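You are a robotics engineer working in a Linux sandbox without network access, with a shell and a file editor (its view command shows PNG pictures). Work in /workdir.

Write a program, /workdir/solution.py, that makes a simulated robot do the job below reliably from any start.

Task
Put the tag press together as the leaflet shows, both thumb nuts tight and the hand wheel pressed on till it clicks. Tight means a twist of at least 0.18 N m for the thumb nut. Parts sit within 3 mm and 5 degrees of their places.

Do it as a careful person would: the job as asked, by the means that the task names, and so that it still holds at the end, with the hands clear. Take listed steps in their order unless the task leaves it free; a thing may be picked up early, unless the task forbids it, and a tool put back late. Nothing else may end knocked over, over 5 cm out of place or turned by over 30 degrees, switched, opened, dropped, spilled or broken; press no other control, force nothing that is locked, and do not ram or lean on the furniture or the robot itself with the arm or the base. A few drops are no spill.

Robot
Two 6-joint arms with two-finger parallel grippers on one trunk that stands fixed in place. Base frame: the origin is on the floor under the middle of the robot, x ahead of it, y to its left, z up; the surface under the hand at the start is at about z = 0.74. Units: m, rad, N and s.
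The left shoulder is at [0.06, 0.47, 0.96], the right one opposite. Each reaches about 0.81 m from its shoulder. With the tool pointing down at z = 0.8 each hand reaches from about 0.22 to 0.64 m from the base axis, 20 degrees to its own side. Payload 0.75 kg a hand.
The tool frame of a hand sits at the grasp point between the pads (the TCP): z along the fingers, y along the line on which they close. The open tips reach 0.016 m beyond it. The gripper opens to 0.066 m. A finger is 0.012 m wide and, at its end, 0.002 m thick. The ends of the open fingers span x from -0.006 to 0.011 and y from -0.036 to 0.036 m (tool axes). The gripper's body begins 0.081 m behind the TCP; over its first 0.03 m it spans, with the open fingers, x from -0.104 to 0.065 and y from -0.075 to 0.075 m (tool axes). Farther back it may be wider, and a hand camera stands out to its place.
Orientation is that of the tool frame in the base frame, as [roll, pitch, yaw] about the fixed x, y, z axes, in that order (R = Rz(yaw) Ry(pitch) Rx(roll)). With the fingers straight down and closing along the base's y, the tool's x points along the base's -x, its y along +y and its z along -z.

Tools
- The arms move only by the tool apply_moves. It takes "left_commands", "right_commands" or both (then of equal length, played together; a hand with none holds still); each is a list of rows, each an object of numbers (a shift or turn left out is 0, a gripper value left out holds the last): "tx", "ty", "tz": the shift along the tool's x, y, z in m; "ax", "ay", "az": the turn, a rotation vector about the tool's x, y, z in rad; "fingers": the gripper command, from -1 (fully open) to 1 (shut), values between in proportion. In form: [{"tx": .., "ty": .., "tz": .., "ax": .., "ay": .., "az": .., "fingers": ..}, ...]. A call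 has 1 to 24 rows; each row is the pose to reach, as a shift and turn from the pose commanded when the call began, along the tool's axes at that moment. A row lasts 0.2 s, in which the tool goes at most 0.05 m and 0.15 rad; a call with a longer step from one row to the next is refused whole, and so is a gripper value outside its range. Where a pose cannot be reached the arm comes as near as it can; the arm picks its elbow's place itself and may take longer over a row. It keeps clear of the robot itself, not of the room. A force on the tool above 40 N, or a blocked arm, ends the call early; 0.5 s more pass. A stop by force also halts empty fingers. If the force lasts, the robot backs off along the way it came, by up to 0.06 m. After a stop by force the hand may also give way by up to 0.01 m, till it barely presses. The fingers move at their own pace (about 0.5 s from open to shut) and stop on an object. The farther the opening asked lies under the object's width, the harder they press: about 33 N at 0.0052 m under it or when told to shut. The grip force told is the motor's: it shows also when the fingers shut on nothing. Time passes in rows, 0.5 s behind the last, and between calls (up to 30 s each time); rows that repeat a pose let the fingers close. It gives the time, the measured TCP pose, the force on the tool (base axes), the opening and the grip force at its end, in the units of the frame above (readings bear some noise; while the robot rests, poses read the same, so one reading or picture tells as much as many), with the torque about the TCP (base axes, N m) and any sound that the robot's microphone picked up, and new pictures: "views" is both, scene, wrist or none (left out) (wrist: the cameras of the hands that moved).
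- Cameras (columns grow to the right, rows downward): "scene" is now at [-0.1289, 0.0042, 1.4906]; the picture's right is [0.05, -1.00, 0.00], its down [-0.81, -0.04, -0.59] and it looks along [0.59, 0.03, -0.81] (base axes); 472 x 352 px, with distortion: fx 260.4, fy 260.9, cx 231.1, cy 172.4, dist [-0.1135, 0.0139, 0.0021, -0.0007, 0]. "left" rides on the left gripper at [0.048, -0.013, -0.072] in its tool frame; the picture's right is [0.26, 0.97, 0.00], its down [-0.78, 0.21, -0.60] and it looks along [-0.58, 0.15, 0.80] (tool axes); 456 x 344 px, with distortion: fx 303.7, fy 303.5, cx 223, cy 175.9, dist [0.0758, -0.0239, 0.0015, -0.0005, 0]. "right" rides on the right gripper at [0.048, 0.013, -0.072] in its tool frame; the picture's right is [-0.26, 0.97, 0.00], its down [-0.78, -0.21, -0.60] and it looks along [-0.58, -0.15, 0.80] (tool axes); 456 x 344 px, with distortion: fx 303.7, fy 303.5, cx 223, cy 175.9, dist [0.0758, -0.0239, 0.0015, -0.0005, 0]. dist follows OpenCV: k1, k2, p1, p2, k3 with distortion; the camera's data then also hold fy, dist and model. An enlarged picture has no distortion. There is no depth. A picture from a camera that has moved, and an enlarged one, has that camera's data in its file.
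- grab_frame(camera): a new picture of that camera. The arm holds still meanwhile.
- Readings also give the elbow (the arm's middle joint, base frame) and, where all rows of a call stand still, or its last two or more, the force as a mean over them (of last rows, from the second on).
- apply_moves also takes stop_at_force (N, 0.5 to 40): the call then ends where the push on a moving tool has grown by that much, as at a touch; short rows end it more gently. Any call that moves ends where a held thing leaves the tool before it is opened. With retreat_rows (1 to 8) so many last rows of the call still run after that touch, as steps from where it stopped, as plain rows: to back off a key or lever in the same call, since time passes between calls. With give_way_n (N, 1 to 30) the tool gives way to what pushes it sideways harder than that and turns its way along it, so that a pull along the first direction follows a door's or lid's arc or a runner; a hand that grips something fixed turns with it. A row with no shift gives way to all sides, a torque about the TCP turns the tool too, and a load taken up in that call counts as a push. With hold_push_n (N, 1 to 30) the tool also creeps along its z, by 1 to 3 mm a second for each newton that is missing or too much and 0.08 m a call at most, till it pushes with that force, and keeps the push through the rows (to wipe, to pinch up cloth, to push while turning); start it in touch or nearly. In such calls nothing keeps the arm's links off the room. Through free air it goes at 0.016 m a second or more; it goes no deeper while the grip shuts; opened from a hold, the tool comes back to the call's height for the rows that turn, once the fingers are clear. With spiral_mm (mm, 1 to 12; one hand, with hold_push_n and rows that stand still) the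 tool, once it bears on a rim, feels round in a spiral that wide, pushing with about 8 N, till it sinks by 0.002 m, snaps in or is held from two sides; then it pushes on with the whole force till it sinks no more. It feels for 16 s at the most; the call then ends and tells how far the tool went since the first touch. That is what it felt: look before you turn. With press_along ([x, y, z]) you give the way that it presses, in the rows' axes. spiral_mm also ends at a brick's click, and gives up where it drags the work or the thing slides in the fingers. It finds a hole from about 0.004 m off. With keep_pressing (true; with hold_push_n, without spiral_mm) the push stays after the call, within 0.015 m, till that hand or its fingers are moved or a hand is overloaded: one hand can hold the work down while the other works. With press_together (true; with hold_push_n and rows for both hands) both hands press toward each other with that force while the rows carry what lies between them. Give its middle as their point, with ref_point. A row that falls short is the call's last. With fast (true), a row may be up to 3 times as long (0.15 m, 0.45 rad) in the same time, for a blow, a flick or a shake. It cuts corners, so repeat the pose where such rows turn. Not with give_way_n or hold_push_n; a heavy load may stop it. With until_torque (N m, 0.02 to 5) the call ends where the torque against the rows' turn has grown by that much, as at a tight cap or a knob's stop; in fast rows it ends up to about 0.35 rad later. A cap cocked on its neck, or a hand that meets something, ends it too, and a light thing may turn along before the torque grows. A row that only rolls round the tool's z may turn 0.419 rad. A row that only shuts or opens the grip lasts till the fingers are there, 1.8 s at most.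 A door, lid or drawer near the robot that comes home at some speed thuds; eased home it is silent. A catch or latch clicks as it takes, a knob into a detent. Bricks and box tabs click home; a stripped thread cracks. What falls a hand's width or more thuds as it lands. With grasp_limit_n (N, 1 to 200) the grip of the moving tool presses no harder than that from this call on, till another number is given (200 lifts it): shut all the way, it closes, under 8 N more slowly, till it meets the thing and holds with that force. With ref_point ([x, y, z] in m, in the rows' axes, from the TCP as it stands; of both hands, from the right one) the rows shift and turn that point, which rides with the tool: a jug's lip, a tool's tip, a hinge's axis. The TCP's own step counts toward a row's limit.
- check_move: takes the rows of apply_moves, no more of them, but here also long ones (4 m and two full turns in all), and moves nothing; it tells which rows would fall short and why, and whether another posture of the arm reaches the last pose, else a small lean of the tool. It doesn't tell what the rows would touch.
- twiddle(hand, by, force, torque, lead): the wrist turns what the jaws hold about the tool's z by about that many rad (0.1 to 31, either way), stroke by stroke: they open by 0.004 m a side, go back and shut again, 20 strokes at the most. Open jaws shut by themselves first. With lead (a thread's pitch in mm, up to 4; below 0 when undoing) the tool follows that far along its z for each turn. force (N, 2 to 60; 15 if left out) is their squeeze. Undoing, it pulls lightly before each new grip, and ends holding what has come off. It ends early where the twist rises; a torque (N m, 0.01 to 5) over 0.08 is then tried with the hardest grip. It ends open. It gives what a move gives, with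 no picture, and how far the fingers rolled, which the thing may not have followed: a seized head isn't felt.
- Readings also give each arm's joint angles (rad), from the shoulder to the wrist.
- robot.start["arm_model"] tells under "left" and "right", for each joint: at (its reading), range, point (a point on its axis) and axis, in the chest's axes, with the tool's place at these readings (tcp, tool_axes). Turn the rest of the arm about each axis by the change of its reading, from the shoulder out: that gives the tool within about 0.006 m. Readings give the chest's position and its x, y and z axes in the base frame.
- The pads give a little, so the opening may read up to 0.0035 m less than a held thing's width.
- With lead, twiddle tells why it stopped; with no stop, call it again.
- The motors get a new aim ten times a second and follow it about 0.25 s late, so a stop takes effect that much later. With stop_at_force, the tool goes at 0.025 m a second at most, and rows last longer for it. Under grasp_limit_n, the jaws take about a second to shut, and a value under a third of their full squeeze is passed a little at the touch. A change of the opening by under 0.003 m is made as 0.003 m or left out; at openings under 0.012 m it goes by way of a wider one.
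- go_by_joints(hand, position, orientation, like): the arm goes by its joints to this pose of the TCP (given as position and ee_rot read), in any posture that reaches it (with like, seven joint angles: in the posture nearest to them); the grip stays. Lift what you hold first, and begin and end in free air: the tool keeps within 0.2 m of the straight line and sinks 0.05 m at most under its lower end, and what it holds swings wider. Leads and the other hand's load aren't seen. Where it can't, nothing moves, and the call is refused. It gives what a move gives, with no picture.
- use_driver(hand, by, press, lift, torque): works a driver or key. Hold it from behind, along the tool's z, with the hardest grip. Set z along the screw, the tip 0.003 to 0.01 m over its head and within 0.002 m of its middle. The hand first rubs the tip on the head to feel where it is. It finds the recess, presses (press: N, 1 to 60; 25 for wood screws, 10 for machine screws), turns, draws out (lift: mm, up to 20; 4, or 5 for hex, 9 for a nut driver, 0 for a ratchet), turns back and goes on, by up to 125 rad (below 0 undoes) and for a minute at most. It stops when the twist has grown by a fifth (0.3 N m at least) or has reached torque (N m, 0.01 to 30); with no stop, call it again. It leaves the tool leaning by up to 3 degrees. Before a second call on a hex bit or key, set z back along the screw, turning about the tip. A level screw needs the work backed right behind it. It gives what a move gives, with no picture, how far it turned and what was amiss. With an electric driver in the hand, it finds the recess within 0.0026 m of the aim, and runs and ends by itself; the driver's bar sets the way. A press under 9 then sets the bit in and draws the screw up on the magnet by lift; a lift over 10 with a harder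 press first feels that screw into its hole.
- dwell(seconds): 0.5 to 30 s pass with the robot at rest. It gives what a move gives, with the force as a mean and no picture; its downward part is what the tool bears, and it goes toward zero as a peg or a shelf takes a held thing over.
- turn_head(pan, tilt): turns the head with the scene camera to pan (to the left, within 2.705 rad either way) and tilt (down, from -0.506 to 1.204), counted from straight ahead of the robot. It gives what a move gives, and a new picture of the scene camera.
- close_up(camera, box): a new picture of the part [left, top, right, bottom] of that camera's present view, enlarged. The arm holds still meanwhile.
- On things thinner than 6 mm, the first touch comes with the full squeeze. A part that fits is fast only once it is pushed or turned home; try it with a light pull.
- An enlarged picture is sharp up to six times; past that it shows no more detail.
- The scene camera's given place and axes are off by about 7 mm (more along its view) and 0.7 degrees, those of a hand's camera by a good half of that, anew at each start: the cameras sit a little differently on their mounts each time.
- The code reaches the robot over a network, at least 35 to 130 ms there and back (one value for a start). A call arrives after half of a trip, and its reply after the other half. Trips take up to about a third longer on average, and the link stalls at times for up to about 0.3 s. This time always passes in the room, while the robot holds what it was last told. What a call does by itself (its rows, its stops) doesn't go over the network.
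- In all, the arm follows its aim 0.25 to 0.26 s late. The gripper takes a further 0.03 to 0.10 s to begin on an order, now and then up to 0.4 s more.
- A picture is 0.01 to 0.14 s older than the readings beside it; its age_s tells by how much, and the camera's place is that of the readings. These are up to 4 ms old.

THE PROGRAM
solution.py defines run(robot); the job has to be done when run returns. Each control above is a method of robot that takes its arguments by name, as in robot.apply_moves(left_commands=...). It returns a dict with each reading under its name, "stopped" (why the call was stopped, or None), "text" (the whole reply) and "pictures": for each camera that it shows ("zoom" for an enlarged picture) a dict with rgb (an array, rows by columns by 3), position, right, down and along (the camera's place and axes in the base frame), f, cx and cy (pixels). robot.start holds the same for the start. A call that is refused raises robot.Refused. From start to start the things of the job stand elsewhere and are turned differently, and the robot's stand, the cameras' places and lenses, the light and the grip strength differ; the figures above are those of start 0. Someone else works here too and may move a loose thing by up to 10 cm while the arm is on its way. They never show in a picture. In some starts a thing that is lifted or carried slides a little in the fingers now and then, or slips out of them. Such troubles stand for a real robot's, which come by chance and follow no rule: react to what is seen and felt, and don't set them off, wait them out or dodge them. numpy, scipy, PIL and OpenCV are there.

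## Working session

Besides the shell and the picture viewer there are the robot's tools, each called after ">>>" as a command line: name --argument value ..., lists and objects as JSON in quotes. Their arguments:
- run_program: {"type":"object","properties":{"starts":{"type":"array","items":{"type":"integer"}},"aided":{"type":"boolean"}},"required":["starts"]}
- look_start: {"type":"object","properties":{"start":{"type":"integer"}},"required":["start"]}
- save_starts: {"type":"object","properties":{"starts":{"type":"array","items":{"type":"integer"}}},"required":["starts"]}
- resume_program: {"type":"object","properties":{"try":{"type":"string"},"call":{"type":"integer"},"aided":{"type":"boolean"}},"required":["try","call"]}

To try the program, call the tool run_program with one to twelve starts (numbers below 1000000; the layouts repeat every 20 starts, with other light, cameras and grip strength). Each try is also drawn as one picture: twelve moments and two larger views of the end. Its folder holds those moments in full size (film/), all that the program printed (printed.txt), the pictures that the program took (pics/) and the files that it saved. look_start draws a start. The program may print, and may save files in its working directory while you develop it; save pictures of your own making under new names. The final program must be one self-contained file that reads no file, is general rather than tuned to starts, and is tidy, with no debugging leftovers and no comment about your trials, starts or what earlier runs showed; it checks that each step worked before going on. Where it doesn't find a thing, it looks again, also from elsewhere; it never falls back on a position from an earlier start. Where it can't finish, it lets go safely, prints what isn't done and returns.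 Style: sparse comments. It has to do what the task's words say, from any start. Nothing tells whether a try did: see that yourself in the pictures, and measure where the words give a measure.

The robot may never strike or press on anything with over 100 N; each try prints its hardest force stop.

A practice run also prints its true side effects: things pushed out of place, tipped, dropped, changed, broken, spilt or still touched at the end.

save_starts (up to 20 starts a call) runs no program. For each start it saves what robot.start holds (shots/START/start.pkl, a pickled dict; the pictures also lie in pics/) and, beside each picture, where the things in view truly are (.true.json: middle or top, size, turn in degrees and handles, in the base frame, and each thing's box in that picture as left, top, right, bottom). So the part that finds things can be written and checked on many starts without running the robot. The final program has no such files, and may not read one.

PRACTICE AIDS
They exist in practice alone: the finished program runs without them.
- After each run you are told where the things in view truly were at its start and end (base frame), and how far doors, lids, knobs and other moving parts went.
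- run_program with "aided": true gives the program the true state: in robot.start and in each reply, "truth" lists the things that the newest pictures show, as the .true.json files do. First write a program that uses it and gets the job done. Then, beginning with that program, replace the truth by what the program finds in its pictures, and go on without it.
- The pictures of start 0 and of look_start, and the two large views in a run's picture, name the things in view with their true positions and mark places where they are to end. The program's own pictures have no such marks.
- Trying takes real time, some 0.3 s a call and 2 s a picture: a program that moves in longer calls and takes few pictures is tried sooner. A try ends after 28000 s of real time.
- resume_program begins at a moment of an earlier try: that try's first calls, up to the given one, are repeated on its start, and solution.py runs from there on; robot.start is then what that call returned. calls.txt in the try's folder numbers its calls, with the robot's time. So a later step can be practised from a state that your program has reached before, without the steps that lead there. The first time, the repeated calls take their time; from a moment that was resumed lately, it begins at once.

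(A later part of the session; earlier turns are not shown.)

View /workdir/tmp/a.png

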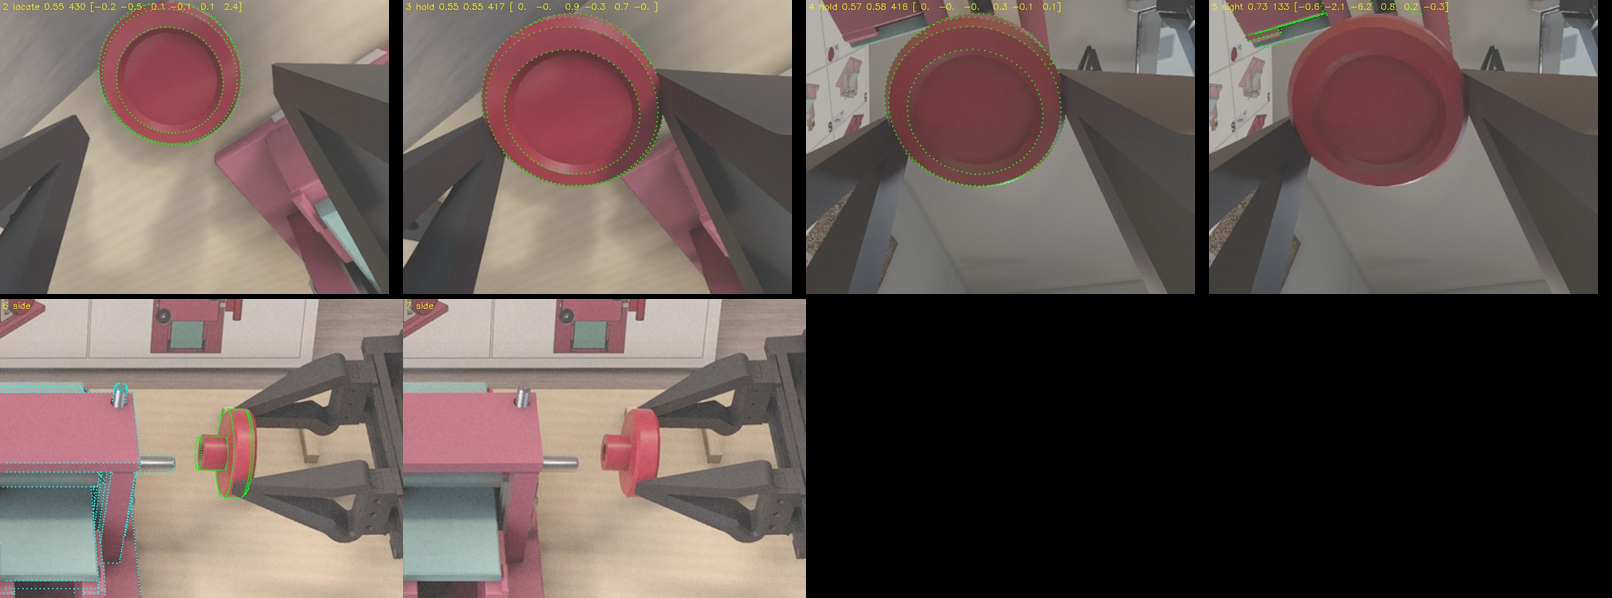

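```bash
cd /workdir && ls -la . src exp && wc -l src/* exp/* && cat build.sh resume.sh brief.sh
```

```text
.:
total 296
drwxr-xr-x 10 agent agent   4096 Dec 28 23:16 .
drwxr-xr-x 22 root  root    4096 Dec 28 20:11 ..
drwxr-xr-x  2 agent agent   4096 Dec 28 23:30 __pycache__
-rw-r--r--  1 agent agent    846 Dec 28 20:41 a1.py
-rw-r--r--  1 agent agent   1766 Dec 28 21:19 a10.py
-rw-r--r--  1 agent agent   1225 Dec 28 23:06 a19.py
-rw-r--r--  1 agent agent   1034 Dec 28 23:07 a19b.py
-rw-r--r--  1 agent agent    591 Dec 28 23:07 a19c.py
-rw-r--r--  1 agent agent   1017 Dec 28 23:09 a19d.py
-rw-r--r--  1 agent agent   1364 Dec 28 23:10 a19e.py
-rw-r--r--  1 agent agent   1549 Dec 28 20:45 a2.py
-rw-r--r--  1 agent agent    262 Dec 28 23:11 a20.py
-rw-r--r--  1 agent agent    611 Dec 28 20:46 a3.py
-rw-r--r--  1 agent agent    619 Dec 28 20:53 a4.py
-rw-r--r--  1 agent agent    516 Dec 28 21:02 a5.py
-rw-r--r--  1 agent agent    793 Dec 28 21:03 a6.py
-rw-r--r--  1 agent agent    513 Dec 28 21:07 a7.py
-rw-r--r--  1 agent agent    394 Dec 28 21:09 a8.py
-rw-r--r--  1 agent agent    350 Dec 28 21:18 a9.py
-rw-r--r--  1 agent agent   2780 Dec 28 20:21 ba0.py
-rwxr-xr-x  1 agent agent    206 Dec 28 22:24 brief.sh
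-rwxr-xr-x  1 agent agent    164 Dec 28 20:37 build.sh
-rw-r--r--  1 agent agent   1635 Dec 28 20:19 dev0.py
-rw-r--r--  1 agent agent   2128 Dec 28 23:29 devlib.py
drwxr-xr-x  2 agent agent   4096 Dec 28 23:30 exp
-rw-r--r--  1 agent agent    949 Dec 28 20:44 m1.py
-rw-r--r--  1 agent agent   2385 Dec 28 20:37 m2.py
-rw-r--r--  1 agent agent   1291 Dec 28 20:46 m3.py
-rw-r--r--  1 agent agent    877 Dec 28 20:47 m4.py
-rw-r--r--  1 agent agent   2983 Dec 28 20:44 measure.py
-rw-r--r--  1 agent agent    558 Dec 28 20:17 montage.py
drwxr-xr-x  2 agent agent   4096 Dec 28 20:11 pics
-rwxr-xr-x  1 agent agent    294 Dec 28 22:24 resume.sh
drwxr-xr-x 29 agent agent   4096 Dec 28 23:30 runs
drwxr-xr-x 22 agent agent   4096 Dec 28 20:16 shots
-rwxr-xr-x  1 agent agent    248 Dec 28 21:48 show.sh
-rw-r--r--  1 agent agent   1068 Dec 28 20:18 show_truth.py
-rw-r--r--  1 agent agent 101857 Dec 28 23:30 solution.py
drwxr-xr-x  2 agent agent   4096 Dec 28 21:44 src
drwxr-xr-x  3 agent agent   4096 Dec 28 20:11 start0
-rw-r--r--  1 agent agent    538 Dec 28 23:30 t1.py
-rw-r--r--  1 agent agent   1307 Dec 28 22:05 t2.py
-rw-r--r--  1 agent agent    540 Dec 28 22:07 t3.py
-rw-r--r--  1 agent agent   1976 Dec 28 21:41 t_plan.py
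-rw-r--r--  1 agent agent    714 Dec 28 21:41 t_plan2.py
-rw-r--r--  1 agent agent    757 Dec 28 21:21 t_survey.py
-rw-r--r--  1 agent agent    424 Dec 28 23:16 t_sweep.py
drwxr-xr-x  3 agent agent   4096 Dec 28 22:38 tmp

exp:
total 68
drwxr-xr-x  2 agent agent 4096 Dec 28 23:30 .
drwxr-xr-x 10 agent agent 4096 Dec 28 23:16 ..
-rw-r--r--  1 agent agent 1288 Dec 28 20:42 base.py
-rw-r--r--  1 agent agent 2551 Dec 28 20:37 e1.py
-rw-r--r--  1 agent agent 1088 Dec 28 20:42 e2.py
-rw-r--r--  1 agent agent 1008 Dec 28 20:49 e3.py
-rw-r--r--  1 agent agent 1641 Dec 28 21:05 e4.py
-rw-r--r--  1 agent agent 2302 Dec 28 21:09 e5.py
-rw-r--r--  1 agent agent 1396 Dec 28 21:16 e6.py
-rw-r--r--  1 agent agent  578 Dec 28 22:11 k1.py
-rw-r--r--  1 agent agent  586 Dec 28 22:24 m1.py
-rw-r--r--  1 agent agent 2064 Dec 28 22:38 n1.py
-rw-r--r--  1 agent agent 1435 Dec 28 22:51 n2.py
-rw-r--r--  1 agent agent 2069 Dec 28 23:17 n3.py
-rw-r--r--  1 agent agent 3260 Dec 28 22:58 s1.py
-rw-r--r--  1 agent agent 1402 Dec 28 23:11 s2.py
-rw-r--r--  1 agent agent 1425 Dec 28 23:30 w1.py

src:
total 108
drwxr-xr-x  2 agent agent  4096 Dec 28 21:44 .
drwxr-xr-x 10 agent agent  4096 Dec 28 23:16 ..
-rw-r--r--  1 agent agent  7324 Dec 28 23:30 a_geom.py
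-rw-r--r--  1 agent agent  3136 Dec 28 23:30 a_hooks.py
-rw-r--r--  1 agent agent  4766 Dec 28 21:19 b_view.py
-rw-r--r--  1 agent agent  4716 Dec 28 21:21 c_fit.py
-rw-r--r--  1 agent agent  5119 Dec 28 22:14 d_shapes.py
-rw-r--r--  1 agent agent  6161 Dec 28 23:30 d_zkinds.py
-rw-r--r--  1 agent agent  2878 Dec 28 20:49 e_kin.py
-rw-r--r--  1 agent agent 11232 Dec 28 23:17 f_arm.py
-rw-r--r--  1 agent agent  8437 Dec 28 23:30 g_scene.py
-rw-r--r--  1 agent agent 11669 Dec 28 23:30 h_bench.py
-rw-r--r--  1 agent agent  7641 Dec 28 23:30 i_plan.py
-rw-r--r--  1 agent agent  7504 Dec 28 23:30 j_steps.py
   208 src/a_geom.py
    48 src/a_hooks.py
    95 src/b_view.py
   104 src/c_fit.py
   116 src/d_shapes.py
    98 src/d_zkinds.py
    61 src/e_kin.py
   221 src/f_arm.py
   147 src/g_scene.py
   200 src/h_bench.py
   156 src/i_plan.py
   157 src/j_steps.py
    24 exp/base.py
    48 exp/e1.py
    21 exp/e2.py
    21 exp/e3.py
    30 exp/e4.py
    44 exp/e5.py
    25 exp/e6.py
    12 exp/k1.py
    22 exp/m1.py
    42 exp/n1.py
    31 exp/n2.py
    43 exp/n3.py
    53 exp/s1.py
    29 exp/s2.py
    32 exp/w1.py
  2088 total
#!/bin/bash
# usage: build.sh main.py  -> solution.py = src/[a-y]_*.py + main
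cd /workdir; cat src/[a-y]_*.py "$@" > solution.py; python3 -m py_compile solution.py
#!/bin/bash
# resume.sh RUN N main.py
cd /workdir; d=$(ls -d runs/$1* | head -1)
python3 -c "
import base64,zlib;print('SAVED = zlib.decompress(base64.b64decode(%r))  #dev'%base64.b64encode(zlib.compress(open('$d/ckpt_$2.pkl','rb').read())))" > tmp/saved.py
./build.sh tmp/saved.py $3; echo $d
#!/bin/bash
# brief.sh run-prefix [extra regex]
for d in /workdir/runs/$1*; do echo "## $d"; grep -E "=====|held up|home|GRASP|CHECK|TROUBLE|stopped|inspect${2:+|$2}" $d/notes.txt | cut -c1-${W:-170}; done
```

```bash
cd /workdir && cat src/a_geom.py src/a_hooks.py src/b_view.py src/c_fit.py
```

```text
"""Puts the tag press together. Lengths are in mm except in the calls to the robot."""
import cv2
import numpy as np
from scipy.optimize import least_squares
from scipy.spatial import ConvexHull
from scipy.spatial.transform import Rotation

DEG = np.pi / 180
EX, EY, EZ = np.eye(3)
DOWN = np.diag([-1.0, 1.0, -1.0])


# ---------------------------------------------------------------- poses

def rot(v):
    return cv2.Rodrigues(np.asarray(v, float))[0]


def rotvec(R):
    return Rotation.from_matrix(R[:3, :3]).as_rotvec()


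def pose(p=(0, 0, 0), R=None):
    T = np.eye(4)
    T[:3, 3] = p
    if R is not None:
        T[:3, :3] = R
    return T


def turn(axis, angle):
    return pose(R=rot(np.asarray(axis, float) * angle))


def raised(T, height):
    return pose((0, 0, height)) @ T


def backed(T, distance):
    """A tool pose drawn back along its fingers."""
    return T @ pose((0, 0, -distance))


def inv(T):
    return pose(-T[:3, :3].T @ T[:3, 3], T[:3, :3].T)


def apply(T, P):
    return np.asarray(P, float) @ T[:3, :3].T + T[:3, 3]


def unit(v):
    v = np.asarray(v, float)
    return v / (np.linalg.norm(v, axis=-1, keepdims=True) + 1e-12)


def wrap(a, period=2 * np.pi):
    return (a + period / 2) % period - period / 2


def twist(T):
    return np.r_[T[:3, 3], rotvec(T)]


def screw(x):
    return pose(x[:3], rot(x[3:]))


def offset(T, base):
    """The shift and the turn, in the outer axes, that take the pose base to T."""
    return np.r_[T[:3, 3] - base[:3, 3], rotvec(T[:3, :3] @ base[:3, :3].T)]


def nudged(T, x):
    return pose(T[:3, 3] + x[:3], rot(x[3:]) @ T[:3, :3])


def yaw_of(T):
    return np.arctan2(T[1, 0], T[0, 0])


def tilt_of(T):
    return np.arccos(np.clip(T[2, 2], -1, 1))


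def align(a, b):
    """The smallest rotation that takes direction a to direction b."""
    a, b = unit(a), unit(b)
    c = np.cross(a, b)
    return rot(unit(c) * np.arctan2(np.linalg.norm(c), a @ b))


# ---------------------------------------------------------------- solids

class Solid:
    """A convex polyhedron. A smooth one shows only its outline, a plain one no edges at all."""

    def __init__(self, points, kind='sharp'):
        self.points = np.asarray(points, float)
        hull = ConvexHull(self.points)
        eq = hull.equations
        self.planes = eq[np.unique(eq.round(4), axis=0, return_index=True)[1]]
        self.faces, self.kind, self.round = hull.simplices, kind, None
        self.lines = []
        for i, (face, near) in enumerate(zip(hull.simplices, hull.neighbors)):
            for k, j in enumerate(near):
                if kind != 'plain' and j > i and eq[i, :3] @ eq[j, :3] < 0.999:
                    self.lines.append((*self.points[np.delete(face, k)], eq[i, :3], eq[j, :3]))

    def moved(self, T):
        solid = Solid(apply(T, self.points), self.kind)
        if self.round:
            solid.round = (*apply(T, self.round[:2]), self.round[2])
        return solid


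def box(x, y, z, kind='sharp'):
    return Solid([(a, b, c) for a in x for b in y for c in z], kind)


def circle(centre, axis, radius, n):
    """Points on a circle and the tangents there."""
    R = align(EZ, axis) if axis[2] > -0.99 else np.diag([1., -1, -1])
    a = (np.arange(n) + 0.5) * 2 * np.pi / n
    out = np.c_[np.cos(a), np.sin(a), 0 * a] @ R.T
    return np.asarray(centre, float) + radius * out, np.cross(axis, out)


def cylinder(a, b, radius, end_radius=None):
    a, b = np.asarray(a, float), np.asarray(b, float)
    radii = radius, end_radius or radius
    axis = unit(b - a)
    s = Solid(np.vstack([circle(c, axis, r, 16)[0] for c, r in zip((a, b), radii)]), 'plain')
    s.round = a, b, radii
    return s


class Shape:
    """A union of solids, with sample points on its true edges. Rings are further round edges."""

    def __init__(self, solids, rings=(), pitch=2.0):
        self.solids, self.pitch = solids, pitch
        self.planes = np.vstack([s.planes for s in solids])
        self.first = np.cumsum([0] + [len(s.planes) for s in solids[:-1]])
        self.points = np.vstack([s.points for s in solids])
        self.low, self.high = self.points.min(0), self.points.max(0)
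        rings, rows = list(rings), [np.zeros((0, 13))]
        for s in solids:
            for a, b, n1, n2 in s.lines:
                n = max(1, int(np.linalg.norm(b - a) / pitch))
                p = a + (b - a) * ((np.arange(n) + 0.5) / n)[:, None]
                smooth = s.kind == 'smooth' or n1 @ n2 > 0.85
                rows.append(np.c_[p, np.tile(np.r_[unit(b - a), n1, n2, smooth], (n, 1))])
            if s.round:
                a, b, radii = s.round
                rings += [(c, unit(b - a), r) for c, r in zip((a, b), radii)]
        rows = np.vstack(rows)
        P, D, u = rows[:, :3], rows[:, 3:6], rows[:, 6:9]
        filled = sum(self.holds(P + 0.2 * (np.cos(a) * u + np.sin(a) * np.cross(D, u))).astype(int)
                     for a in (np.arange(16) + 0.5) * np.pi / 8)
        rows = [rows[np.where(rows[:, 12] > 0, filled <= 8, (filled != 8) & (filled < 15))]]
        for c, axis, r in rings:
            p, d = circle(c, np.asarray(axis, float), r, max(12, int(2 * np.pi * r / pitch)))
            rows.append(np.c_[p, d, np.zeros((len(p), 7))])
        self.rows = np.vstack(rows)

    def depth(self, P):
        """About how far the points lie outside the shape (below 0: inside)."""
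        d = P @ self.planes[:, :3].T + self.planes[:, 3]
        return np.maximum.reduceat(d, self.first, axis=1).min(axis=1)

    def holds(self, P):
        return self.depth(P) < 0

    def hides(self, eye, P, grow=-0.15):
        """Which points are hidden from the eye by this shape."""
        n = self.planes[:, :3].astype(np.float32)
        gap = (grow - self.planes[:, 3] - self.planes[:, :3] @ eye).astype(np.float32)
        rate = (P - eye).astype(np.float32) @ n.T
        rate[rate == 0] = 1e-9
        t = gap / rate
        enter = np.maximum.reduceat(np.where(rate < 0, t, 0), self.first, axis=1)
        leave = np.minimum.reduceat(np.where(rate > 0, t, 1), self.first, axis=1)
        return (np.maximum(enter, 0) < np.minimum(leave, 1)).any(axis=1)

    def edges(self, eye):
        """The edge and outline samples that the shape itself doesn't hide from the eye."""
        rows = self.rows
        facing = [((eye - rows[:, :3]) * rows[:, k:k + 3]).sum(1) for k in (6, 9)]
        rows = rows[(rows[:, 12] == 0) | (facing[0] * facing[1] < 0)]
        P, D = [rows[:, :3]], [rows[:, 3:6]]
        for s in self.solids:
            if s.round:
                a, b, (ra, rb) = s.round
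                axis = unit(b - a)
                off = (eye - a) - axis * ((eye - a) @ axis)
                c = ra / (np.linalg.norm(off) + 1e-9)
                if c < 0.9:
                    n = max(1, int(np.linalg.norm(b - a) / self.pitch))
                    k = ((np.arange(n) + 0.5) / n)[:, None]
                    for sign in (-1, 1):
                        out = c * unit(off) + sign * np.sqrt(1 - c * c) * np.cross(axis, unit(off))
                        p, q = a + ra * out, b + rb * out
                        P.append(p + (q - p) * k)
                        D.append(np.tile(unit(q - p), (n, 1)))
        P, D = np.vstack(P), np.vstack(D)
        seen = ~self.hides(eye, P)
        return P[seen], D[seen]
import pickle, time  #dev
LOG = []; np.set_printoptions(suppress=True)  #dev
def note(*a):  #dev
    with open('notes.txt', 'a') as f: f.write(' '.join(np.array2string(x, precision=2, suppress_small=True, max_line_width=200) if isinstance(x, np.ndarray) else f'{x:.2f}' if isinstance(x, (float, np.floating)) else str(x) for x in a) + '\n')  #dev
def tw(T): return twist(T) * [1, 1, 1, 1 / DEG, 1 / DEG, 1 / DEG]  #dev
def snap(tag, view, cam, items, text=''):  #dev
    im = cv2.resize((255 * (view.rgb / 255.) ** 0.7).astype(np.uint8), None, fx=1.5, fy=1.5, interpolation=cv2.INTER_CUBIC)  #dev
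    for k, it in enumerate(items):  #dev
        b = inv(cam); P, uv, n = view.outline(it[0], b @ it[1], [(s, b @ U, g) for s, U, g in (it[2] if len(it) > 2 else ())])  #dev
        for q in uv: cv2.circle(im, (int(round((q[0] + .5) * 1.5 - .5)), int(round((q[1] + .5) * 1.5 - .5))), 1, [(0, 255, 0), (0, 255, 255), (255, 255, 0), (255, 128, 0), (255, 255, 255), (0, 128, 255)][k % 6], -1)  #dev
    n = len(LOG); LOG.append(tag); cv2.putText(im, f'{n} {tag} {text}', (4, 16), 0, 0.5, (255, 255, 0))  #dev
    cv2.imwrite(f's{n:03d}_{tag}.jpg', im[:, :, ::-1], [cv2.IMWRITE_JPEG_QUALITY, 92]); note(f'  [s{n:03d}_{tag}]', text)  #dev
import io, base64, zlib  #dev
SAVED = None  #dev
class Counting:  #dev
    def __init__(s, r): s.r, s.n, s.start, s.Refused, s.t = r, 0, r.start, r.Refused, 0  #dev
    def __getattr__(s, k):  #dev
        def f(**kw):  #dev
            s.n += 1; out = getattr(s.r, k)(**kw); s.t = out.get('t', s.t); return out  #dev
        return f  #dev
def _names():  #dev
    N = {k: v for k, v in globals().items() if isinstance(v, (type, Kind, Shape))}  #dev
    for i, k in enumerate(KINDS):  #dev
        N[f'stand{i}'] = k.stand or k  #dev
        N.update({f'grip{i}_{j}': g for j, g in enumerate(k.grips)})  #dev
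    return N  #dev
def checkpoint(job):  #dev
    ids = {id(v): k for k, v in _names().items()}; ids[id(job.robot)] = 'robot'  #dev
    class P(pickle.Pickler):  #dev
        def persistent_id(s, o): return ids.get(id(o))  #dev
        def reducer_override(s, o):  #dev
            if type(o) is View: return _rebuild, (View, {k: v for k, v in vars(o).items() if k not in ('rgb', 'tone', '_maps')})  #dev
            if type(o) is Arm: return _rebuild, (Arm, {**vars(o), '_hands': {}, 'reply': {}})  #dev
            return NotImplemented  #dev
    ids[id(_rebuild)] = '_rebuild'  #dev
    with open(f'ckpt_{job.robot.n}.pkl', 'wb') as f: P(f).dump((job, job.robot.n))  #dev
    note('CHECKPOINT', job.robot.n, 't', job.robot.t, 'cpu', time.process_time(), time.strftime('%H:%M:%S'))  #dev
def _rebuild(c, d):  #dev
    o = c.__new__(c); o.__dict__.update(d); return o  #dev
def restore(robot, data):  #dev
    N = {**_names(), 'robot': robot, '_rebuild': _rebuild}  #dev
    class U(pickle.Unpickler):  #dev
        def persistent_load(s, k): return N[k]  #dev
    job, robot.n = U(io.BytesIO(data)).load()  #dev
    for a in job.arms:  #dev
        if not hasattr(a, 'play_range'): a.play_range = a.PLAY.copy(); a.aim = a.q + a.tension()  #dev
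    job.update_press()  #dev
    return job  #dev


# ---------------------------------------------------------------- pictures

class View:
    """One picture. Poses that go with it are in the camera's axes: right, down, along."""

    def __init__(self, pic):
        self.rgb = np.asarray(pic['rgb'])[..., :3].astype(np.uint8)
        self.h, self.w = self.rgb.shape[:2]
        self.f = np.array([pic['f'], pic.get('fy', pic['f'])], float)
        self.c = np.array([pic['cx'], pic['cy']], float)
        self.dist = np.asarray(pic.get('dist', np.zeros(5)), float)
        R = Rotation.from_matrix(np.array([pic['right'], pic['down'], pic['along']]).T).as_matrix()
        self.told = pose(1000 * np.asarray(pic['position'], float), R)
        smooth = cv2.GaussianBlur(self.rgb.astype(np.float32), (0, 0), 0.7)
        log = np.log(smooth + 12)
        r, g, b = np.moveaxis(log, 2, 0)
        self.tone = np.dstack([(r + g + b) / 3, 1.2 * (r - g), 1.2 * (g - b)]).astype(np.float32)
        self._maps = {}

    def project(self, P):
        z = np.maximum(P[..., 2], 1.0)
        x, y = P[..., 0] / z, P[..., 1] / z
        k1, k2, p1, p2, k3 = self.dist
        r2 = np.minimum(x * x + y * y, 2.0)
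        k = 1 + r2 * (k1 + r2 * (k2 + r2 * k3))
        return np.stack([x * k + 2 * p1 * x * y + p2 * (r2 + 2 * x * x),
                         y * k + p1 * (r2 + 2 * y * y) + 2 * p2 * x * y], -1) * self.f + self.c

    def rays(self, uv):
        K = np.array([[self.f[0], 0, self.c[0]], [0, self.f[1], self.c[1]], [0, 0, 1]])
        xy = cv2.undistortPoints(np.asarray(uv, float).reshape(-1, 1, 2), K, self.dist)[:, 0]
        return np.c_[xy, np.ones(len(xy))]

    def inside(self, uv, margin=3):
        return ((uv >= margin) & (uv <= [self.w - 1 - margin, self.h - 1 - margin])).all(-1)

    def sample(self, image, uv):
        uv = uv.astype(np.float32)
        return cv2.remap(image, uv[..., 0], uv[..., 1], cv2.INTER_LINEAR, borderMode=cv2.BORDER_REPLICATE)

    def widened(self, blur):
        """Edge strength from 0 to 1 for eight directions of the normal, spread over blur pixels."""
        if blur not in self._maps:
            gx = cv2.Sobel(self.tone, cv2.CV_32F, 1, 0, scale=0.125)
            gy = cv2.Sobel(self.tone, cv2.CV_32F, 0, 1, scale=0.125)
            disc = cv2.getStructuringElement(cv2.MORPH_ELLIPSE, (2 * blur + 1, 2 * blur + 1))
            maps = []
            for a in np.arange(8) * np.pi / 8:
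                c, s = float(np.cos(a)), float(np.sin(a))
                across, along = np.linalg.norm(gx * c + gy * s, axis=2), np.linalg.norm(gy * c - gx * s, axis=2)
                e = cv2.GaussianBlur(np.maximum(across - 1.5 * along, 0), (0, 0), 0.8)
                e = cv2.GaussianBlur(cv2.dilate(e / (e + 0.02), disc), (0, 0), blur / 2)
                maps.append(np.pad(e, 1, constant_values=0.2))
            self._maps[blur] = np.array(maps)
        return self._maps[blur]

    def outline(self, shape, T, others=()):
        """Visible edge samples of a shape at pose T: model points, pixels and unit normals."""
        P, D = shape.edges(inv(T)[:3, 3])
        C = apply(T, P)
        uv = self.project(C)
        keep = (C[:, 2] > 15) & self.inside(uv)
        for other, U, grow in others:
            if keep.any():
                back = inv(U)
                keep[keep] = ~other.hides(back[:3, 3], apply(back, C[keep]), grow)
        P, D, C, uv = P[keep], D[keep], C[keep], uv[keep]
        d = self.project(C + 0.5 * D @ T[:3, :3].T) - uv
        size = np.linalg.norm(d, axis=1)
        keep = size * C[:, 2] / self.f[0] > 0.15
        return P[keep], uv[keep], (d / (size[:, None] + 1e-9))[keep][:, ::-1] * [1, -1]

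    def find_edges(self, uv, normal, reach):
        """Offsets and strengths of the three strongest edges along each normal."""
        s = np.arange(-reach - 2, reach + 3)
        line = uv[:, None] + normal[:, None] * s[None, :, None]
        side = (normal[:, ::-1] * [1, -1])[:, None]
        tone = sum(self.sample(self.tone, line + k * side) for k in (-1.5, 0, 1.5)) / 3
        g = np.linalg.norm(tone[:, 2:] - tone[:, :-2], axis=2) / 2
        a, b, c = g[:, :-2], g[:, 1:-1], g[:, 2:]
        peak = np.where((b >= a) & (b > c), b, 0)
        offset = s[2:-2] + 0.5 * (a - c) / np.minimum(a - 2 * b + c, -1e-9)
        best = np.argsort(-peak, axis=1)[:, :3]
        return np.take_along_axis(offset, best, 1), np.take_along_axis(peak, best, 1)

    def cover(self, shape, T):
        """The pixels that a shape covers."""
        mask = np.zeros((self.h, self.w), np.uint8)
        for s in shape.solids:
            C = apply(T, s.points)
            if C[:, 2].min() > 5:
                cv2.fillConvexPoly(mask, cv2.convexHull(np.round(self.project(C) * 4).astype(np.int32)), 1, shift=2)
        return mask > 0


# ---------------------------------------------------------------- fitting shapes to pictures

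class Fit:
    def __init__(self, T, score=0.0, count=0, info=None):
        self.T, self.score, self.count, self.info = T, score, count, info


def spread(shift, angle):
    """The information matrix of a guess with these standard deviations (mm, degrees), one or three each."""
    return np.diag(1 / np.r_[np.ones(3) * shift, np.ones(3) * angle * DEG] ** 2)


def edge_rows(view, cam, T, P, normal):
    """Pixels of the points, and how they move along their normals as the pose T is nudged."""
    C = apply(inv(cam) @ T, P)
    z = np.maximum(C[:, 2], 1)
    n = normal * view.f
    g = np.c_[n / z[:, None], -(n * C[:, :2]).sum(1) / z ** 2] @ cam[:3, :3].T
    return view.project(C), np.c_[g, np.cross(P @ T[:3, :3].T, g)]


def refine(shots, shape, T, prior, guess=None, reaches=(6, 3, 2)):
    """Fits a shape's pose to the edges in several pictures, each as (view, its pose, occluders)."""
    guess = T if guess is None else guess
    H, score, count = 0 * prior, 0.0, 0
    for reach in reaches:
        found = []
        for view, cam, others in shots:
            back = inv(cam)
            P, uv, normal = view.outline(shape, back @ T, [(s, back @ U, g) for s, U, g in others])
            if len(P):
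                found.append((view, cam, P, uv, normal) + view.find_edges(uv, normal, reach + 1))
        count = sum(len(f[2]) for f in found)
        if count < 8:
            return Fit(T, 0.0, count, 0 * prior)
        for width in np.geomspace(reach + 1, max(reach / 2, 1.3), 4):
            H, b, score = 0 * prior, -prior @ offset(T, guess), 0.0
            for view, cam, P, uv, normal, shifts, strength in found:
                now, J = edge_rows(view, cam, T, P, normal)
                gap = shifts - ((now - uv) * normal).sum(1)[:, None]
                weight = strength / (strength + 0.02) * np.maximum(1 - (gap / width) ** 2, 0) ** 2
                weight[strength < 0.008] = 0
                k = np.arange(len(P)), weight.argmax(1)
                w = weight[k] * min(1.0, 60 / len(P) + 0.1)
                H = H + (J.T * w) @ J / (width / 2) ** 2
                b = b + (J.T * w) @ gap[k] / (width / 2) ** 2
                score += weight[k].sum()
            T = nudged(T, np.linalg.solve(H + prior, b))
    return Fit(T, score / count, count, H)


def best_shifts(view, uv, normal, reach, blur):
    """Scores every shift of an outline by up to reach pixels. Returns the scores and the step."""
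    step = max(1, int(blur))
    maps = view.widened(blur)
    bins = np.round(np.arctan2(normal[:, 1], normal[:, 0]) / (np.pi / 8)).astype(int) % 8
    s = np.arange(-(reach // step), reach // step + 1) * step
    x = np.clip(np.round(uv[:, 0]).astype(int)[:, None] + s + 1, 0, view.w + 1)
    y = np.clip(np.round(uv[:, 1]).astype(int)[:, None] + s + 1, 0, view.h + 1)
    return maps[bins[:, None, None], y[:, :, None], x[:, None, :]].mean(0), s


def peaks(score, count, apart=2):
    """Rows and columns of the highest local peaks."""
    score = np.where(score >= cv2.dilate(score, np.ones((3, 3), np.uint8)), score, -1)
    found = []
    while len(found) < count and score.max() > 0:
        row, col = np.unravel_index(score.argmax(), score.shape)
        score[max(row - apart, 0):row + apart + 1, max(col - apart, 0):col + apart + 1] = -1
        found.append((row, col))
    return found


def search(shot, shape, guesses, reach, prior, keep=4, blur=2):
    """Slides each guessed pose over the picture, and refines the best matches."""
    view, cam, others = shot
    back = inv(cam)
    others = [(s, back @ U, g) for s, U, g in others]
    starts = []
    for T in guesses:
        P, uv, normal = view.outline(shape, back @ T, others)
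        if len(P) < 12:
            continue
        every = max(1, len(P) // 200)
        score, s = best_shifts(view, uv[::every], normal[::every], reach, blur)
        depth = np.median(apply(back @ T, P)[:, 2])
        for r, c in peaks(score, 3):
            shift = cam[:3, :3] @ np.r_[[s[c], s[r]] / view.f * depth, 0]
            starts.append((score[r, c], pose(shift) @ T, T))
    starts.sort(key=lambda e: -e[0])
    fits = [refine([shot], shape, T, prior, guess, (3 * blur, 4, 2)) for _, T, guess in starts[:keep]]
    return sorted(fits, key=lambda f: -f.score) or [Fit(guesses[0], info=0 * prior)]


def on_level(view, cam, pixel, height):
    """The point at this height that a pixel shows."""
    ray = cam[:3, :3] @ view.rays(pixel)[0]
    return cam[:3, 3] + ray * (height - cam[2, 3]) / min(ray[2], -0.05)


def likeness(tone, colour):
    return np.exp(-0.5 * (((tone - colour[0]) / colour[1]) ** 2).sum(-1))
```

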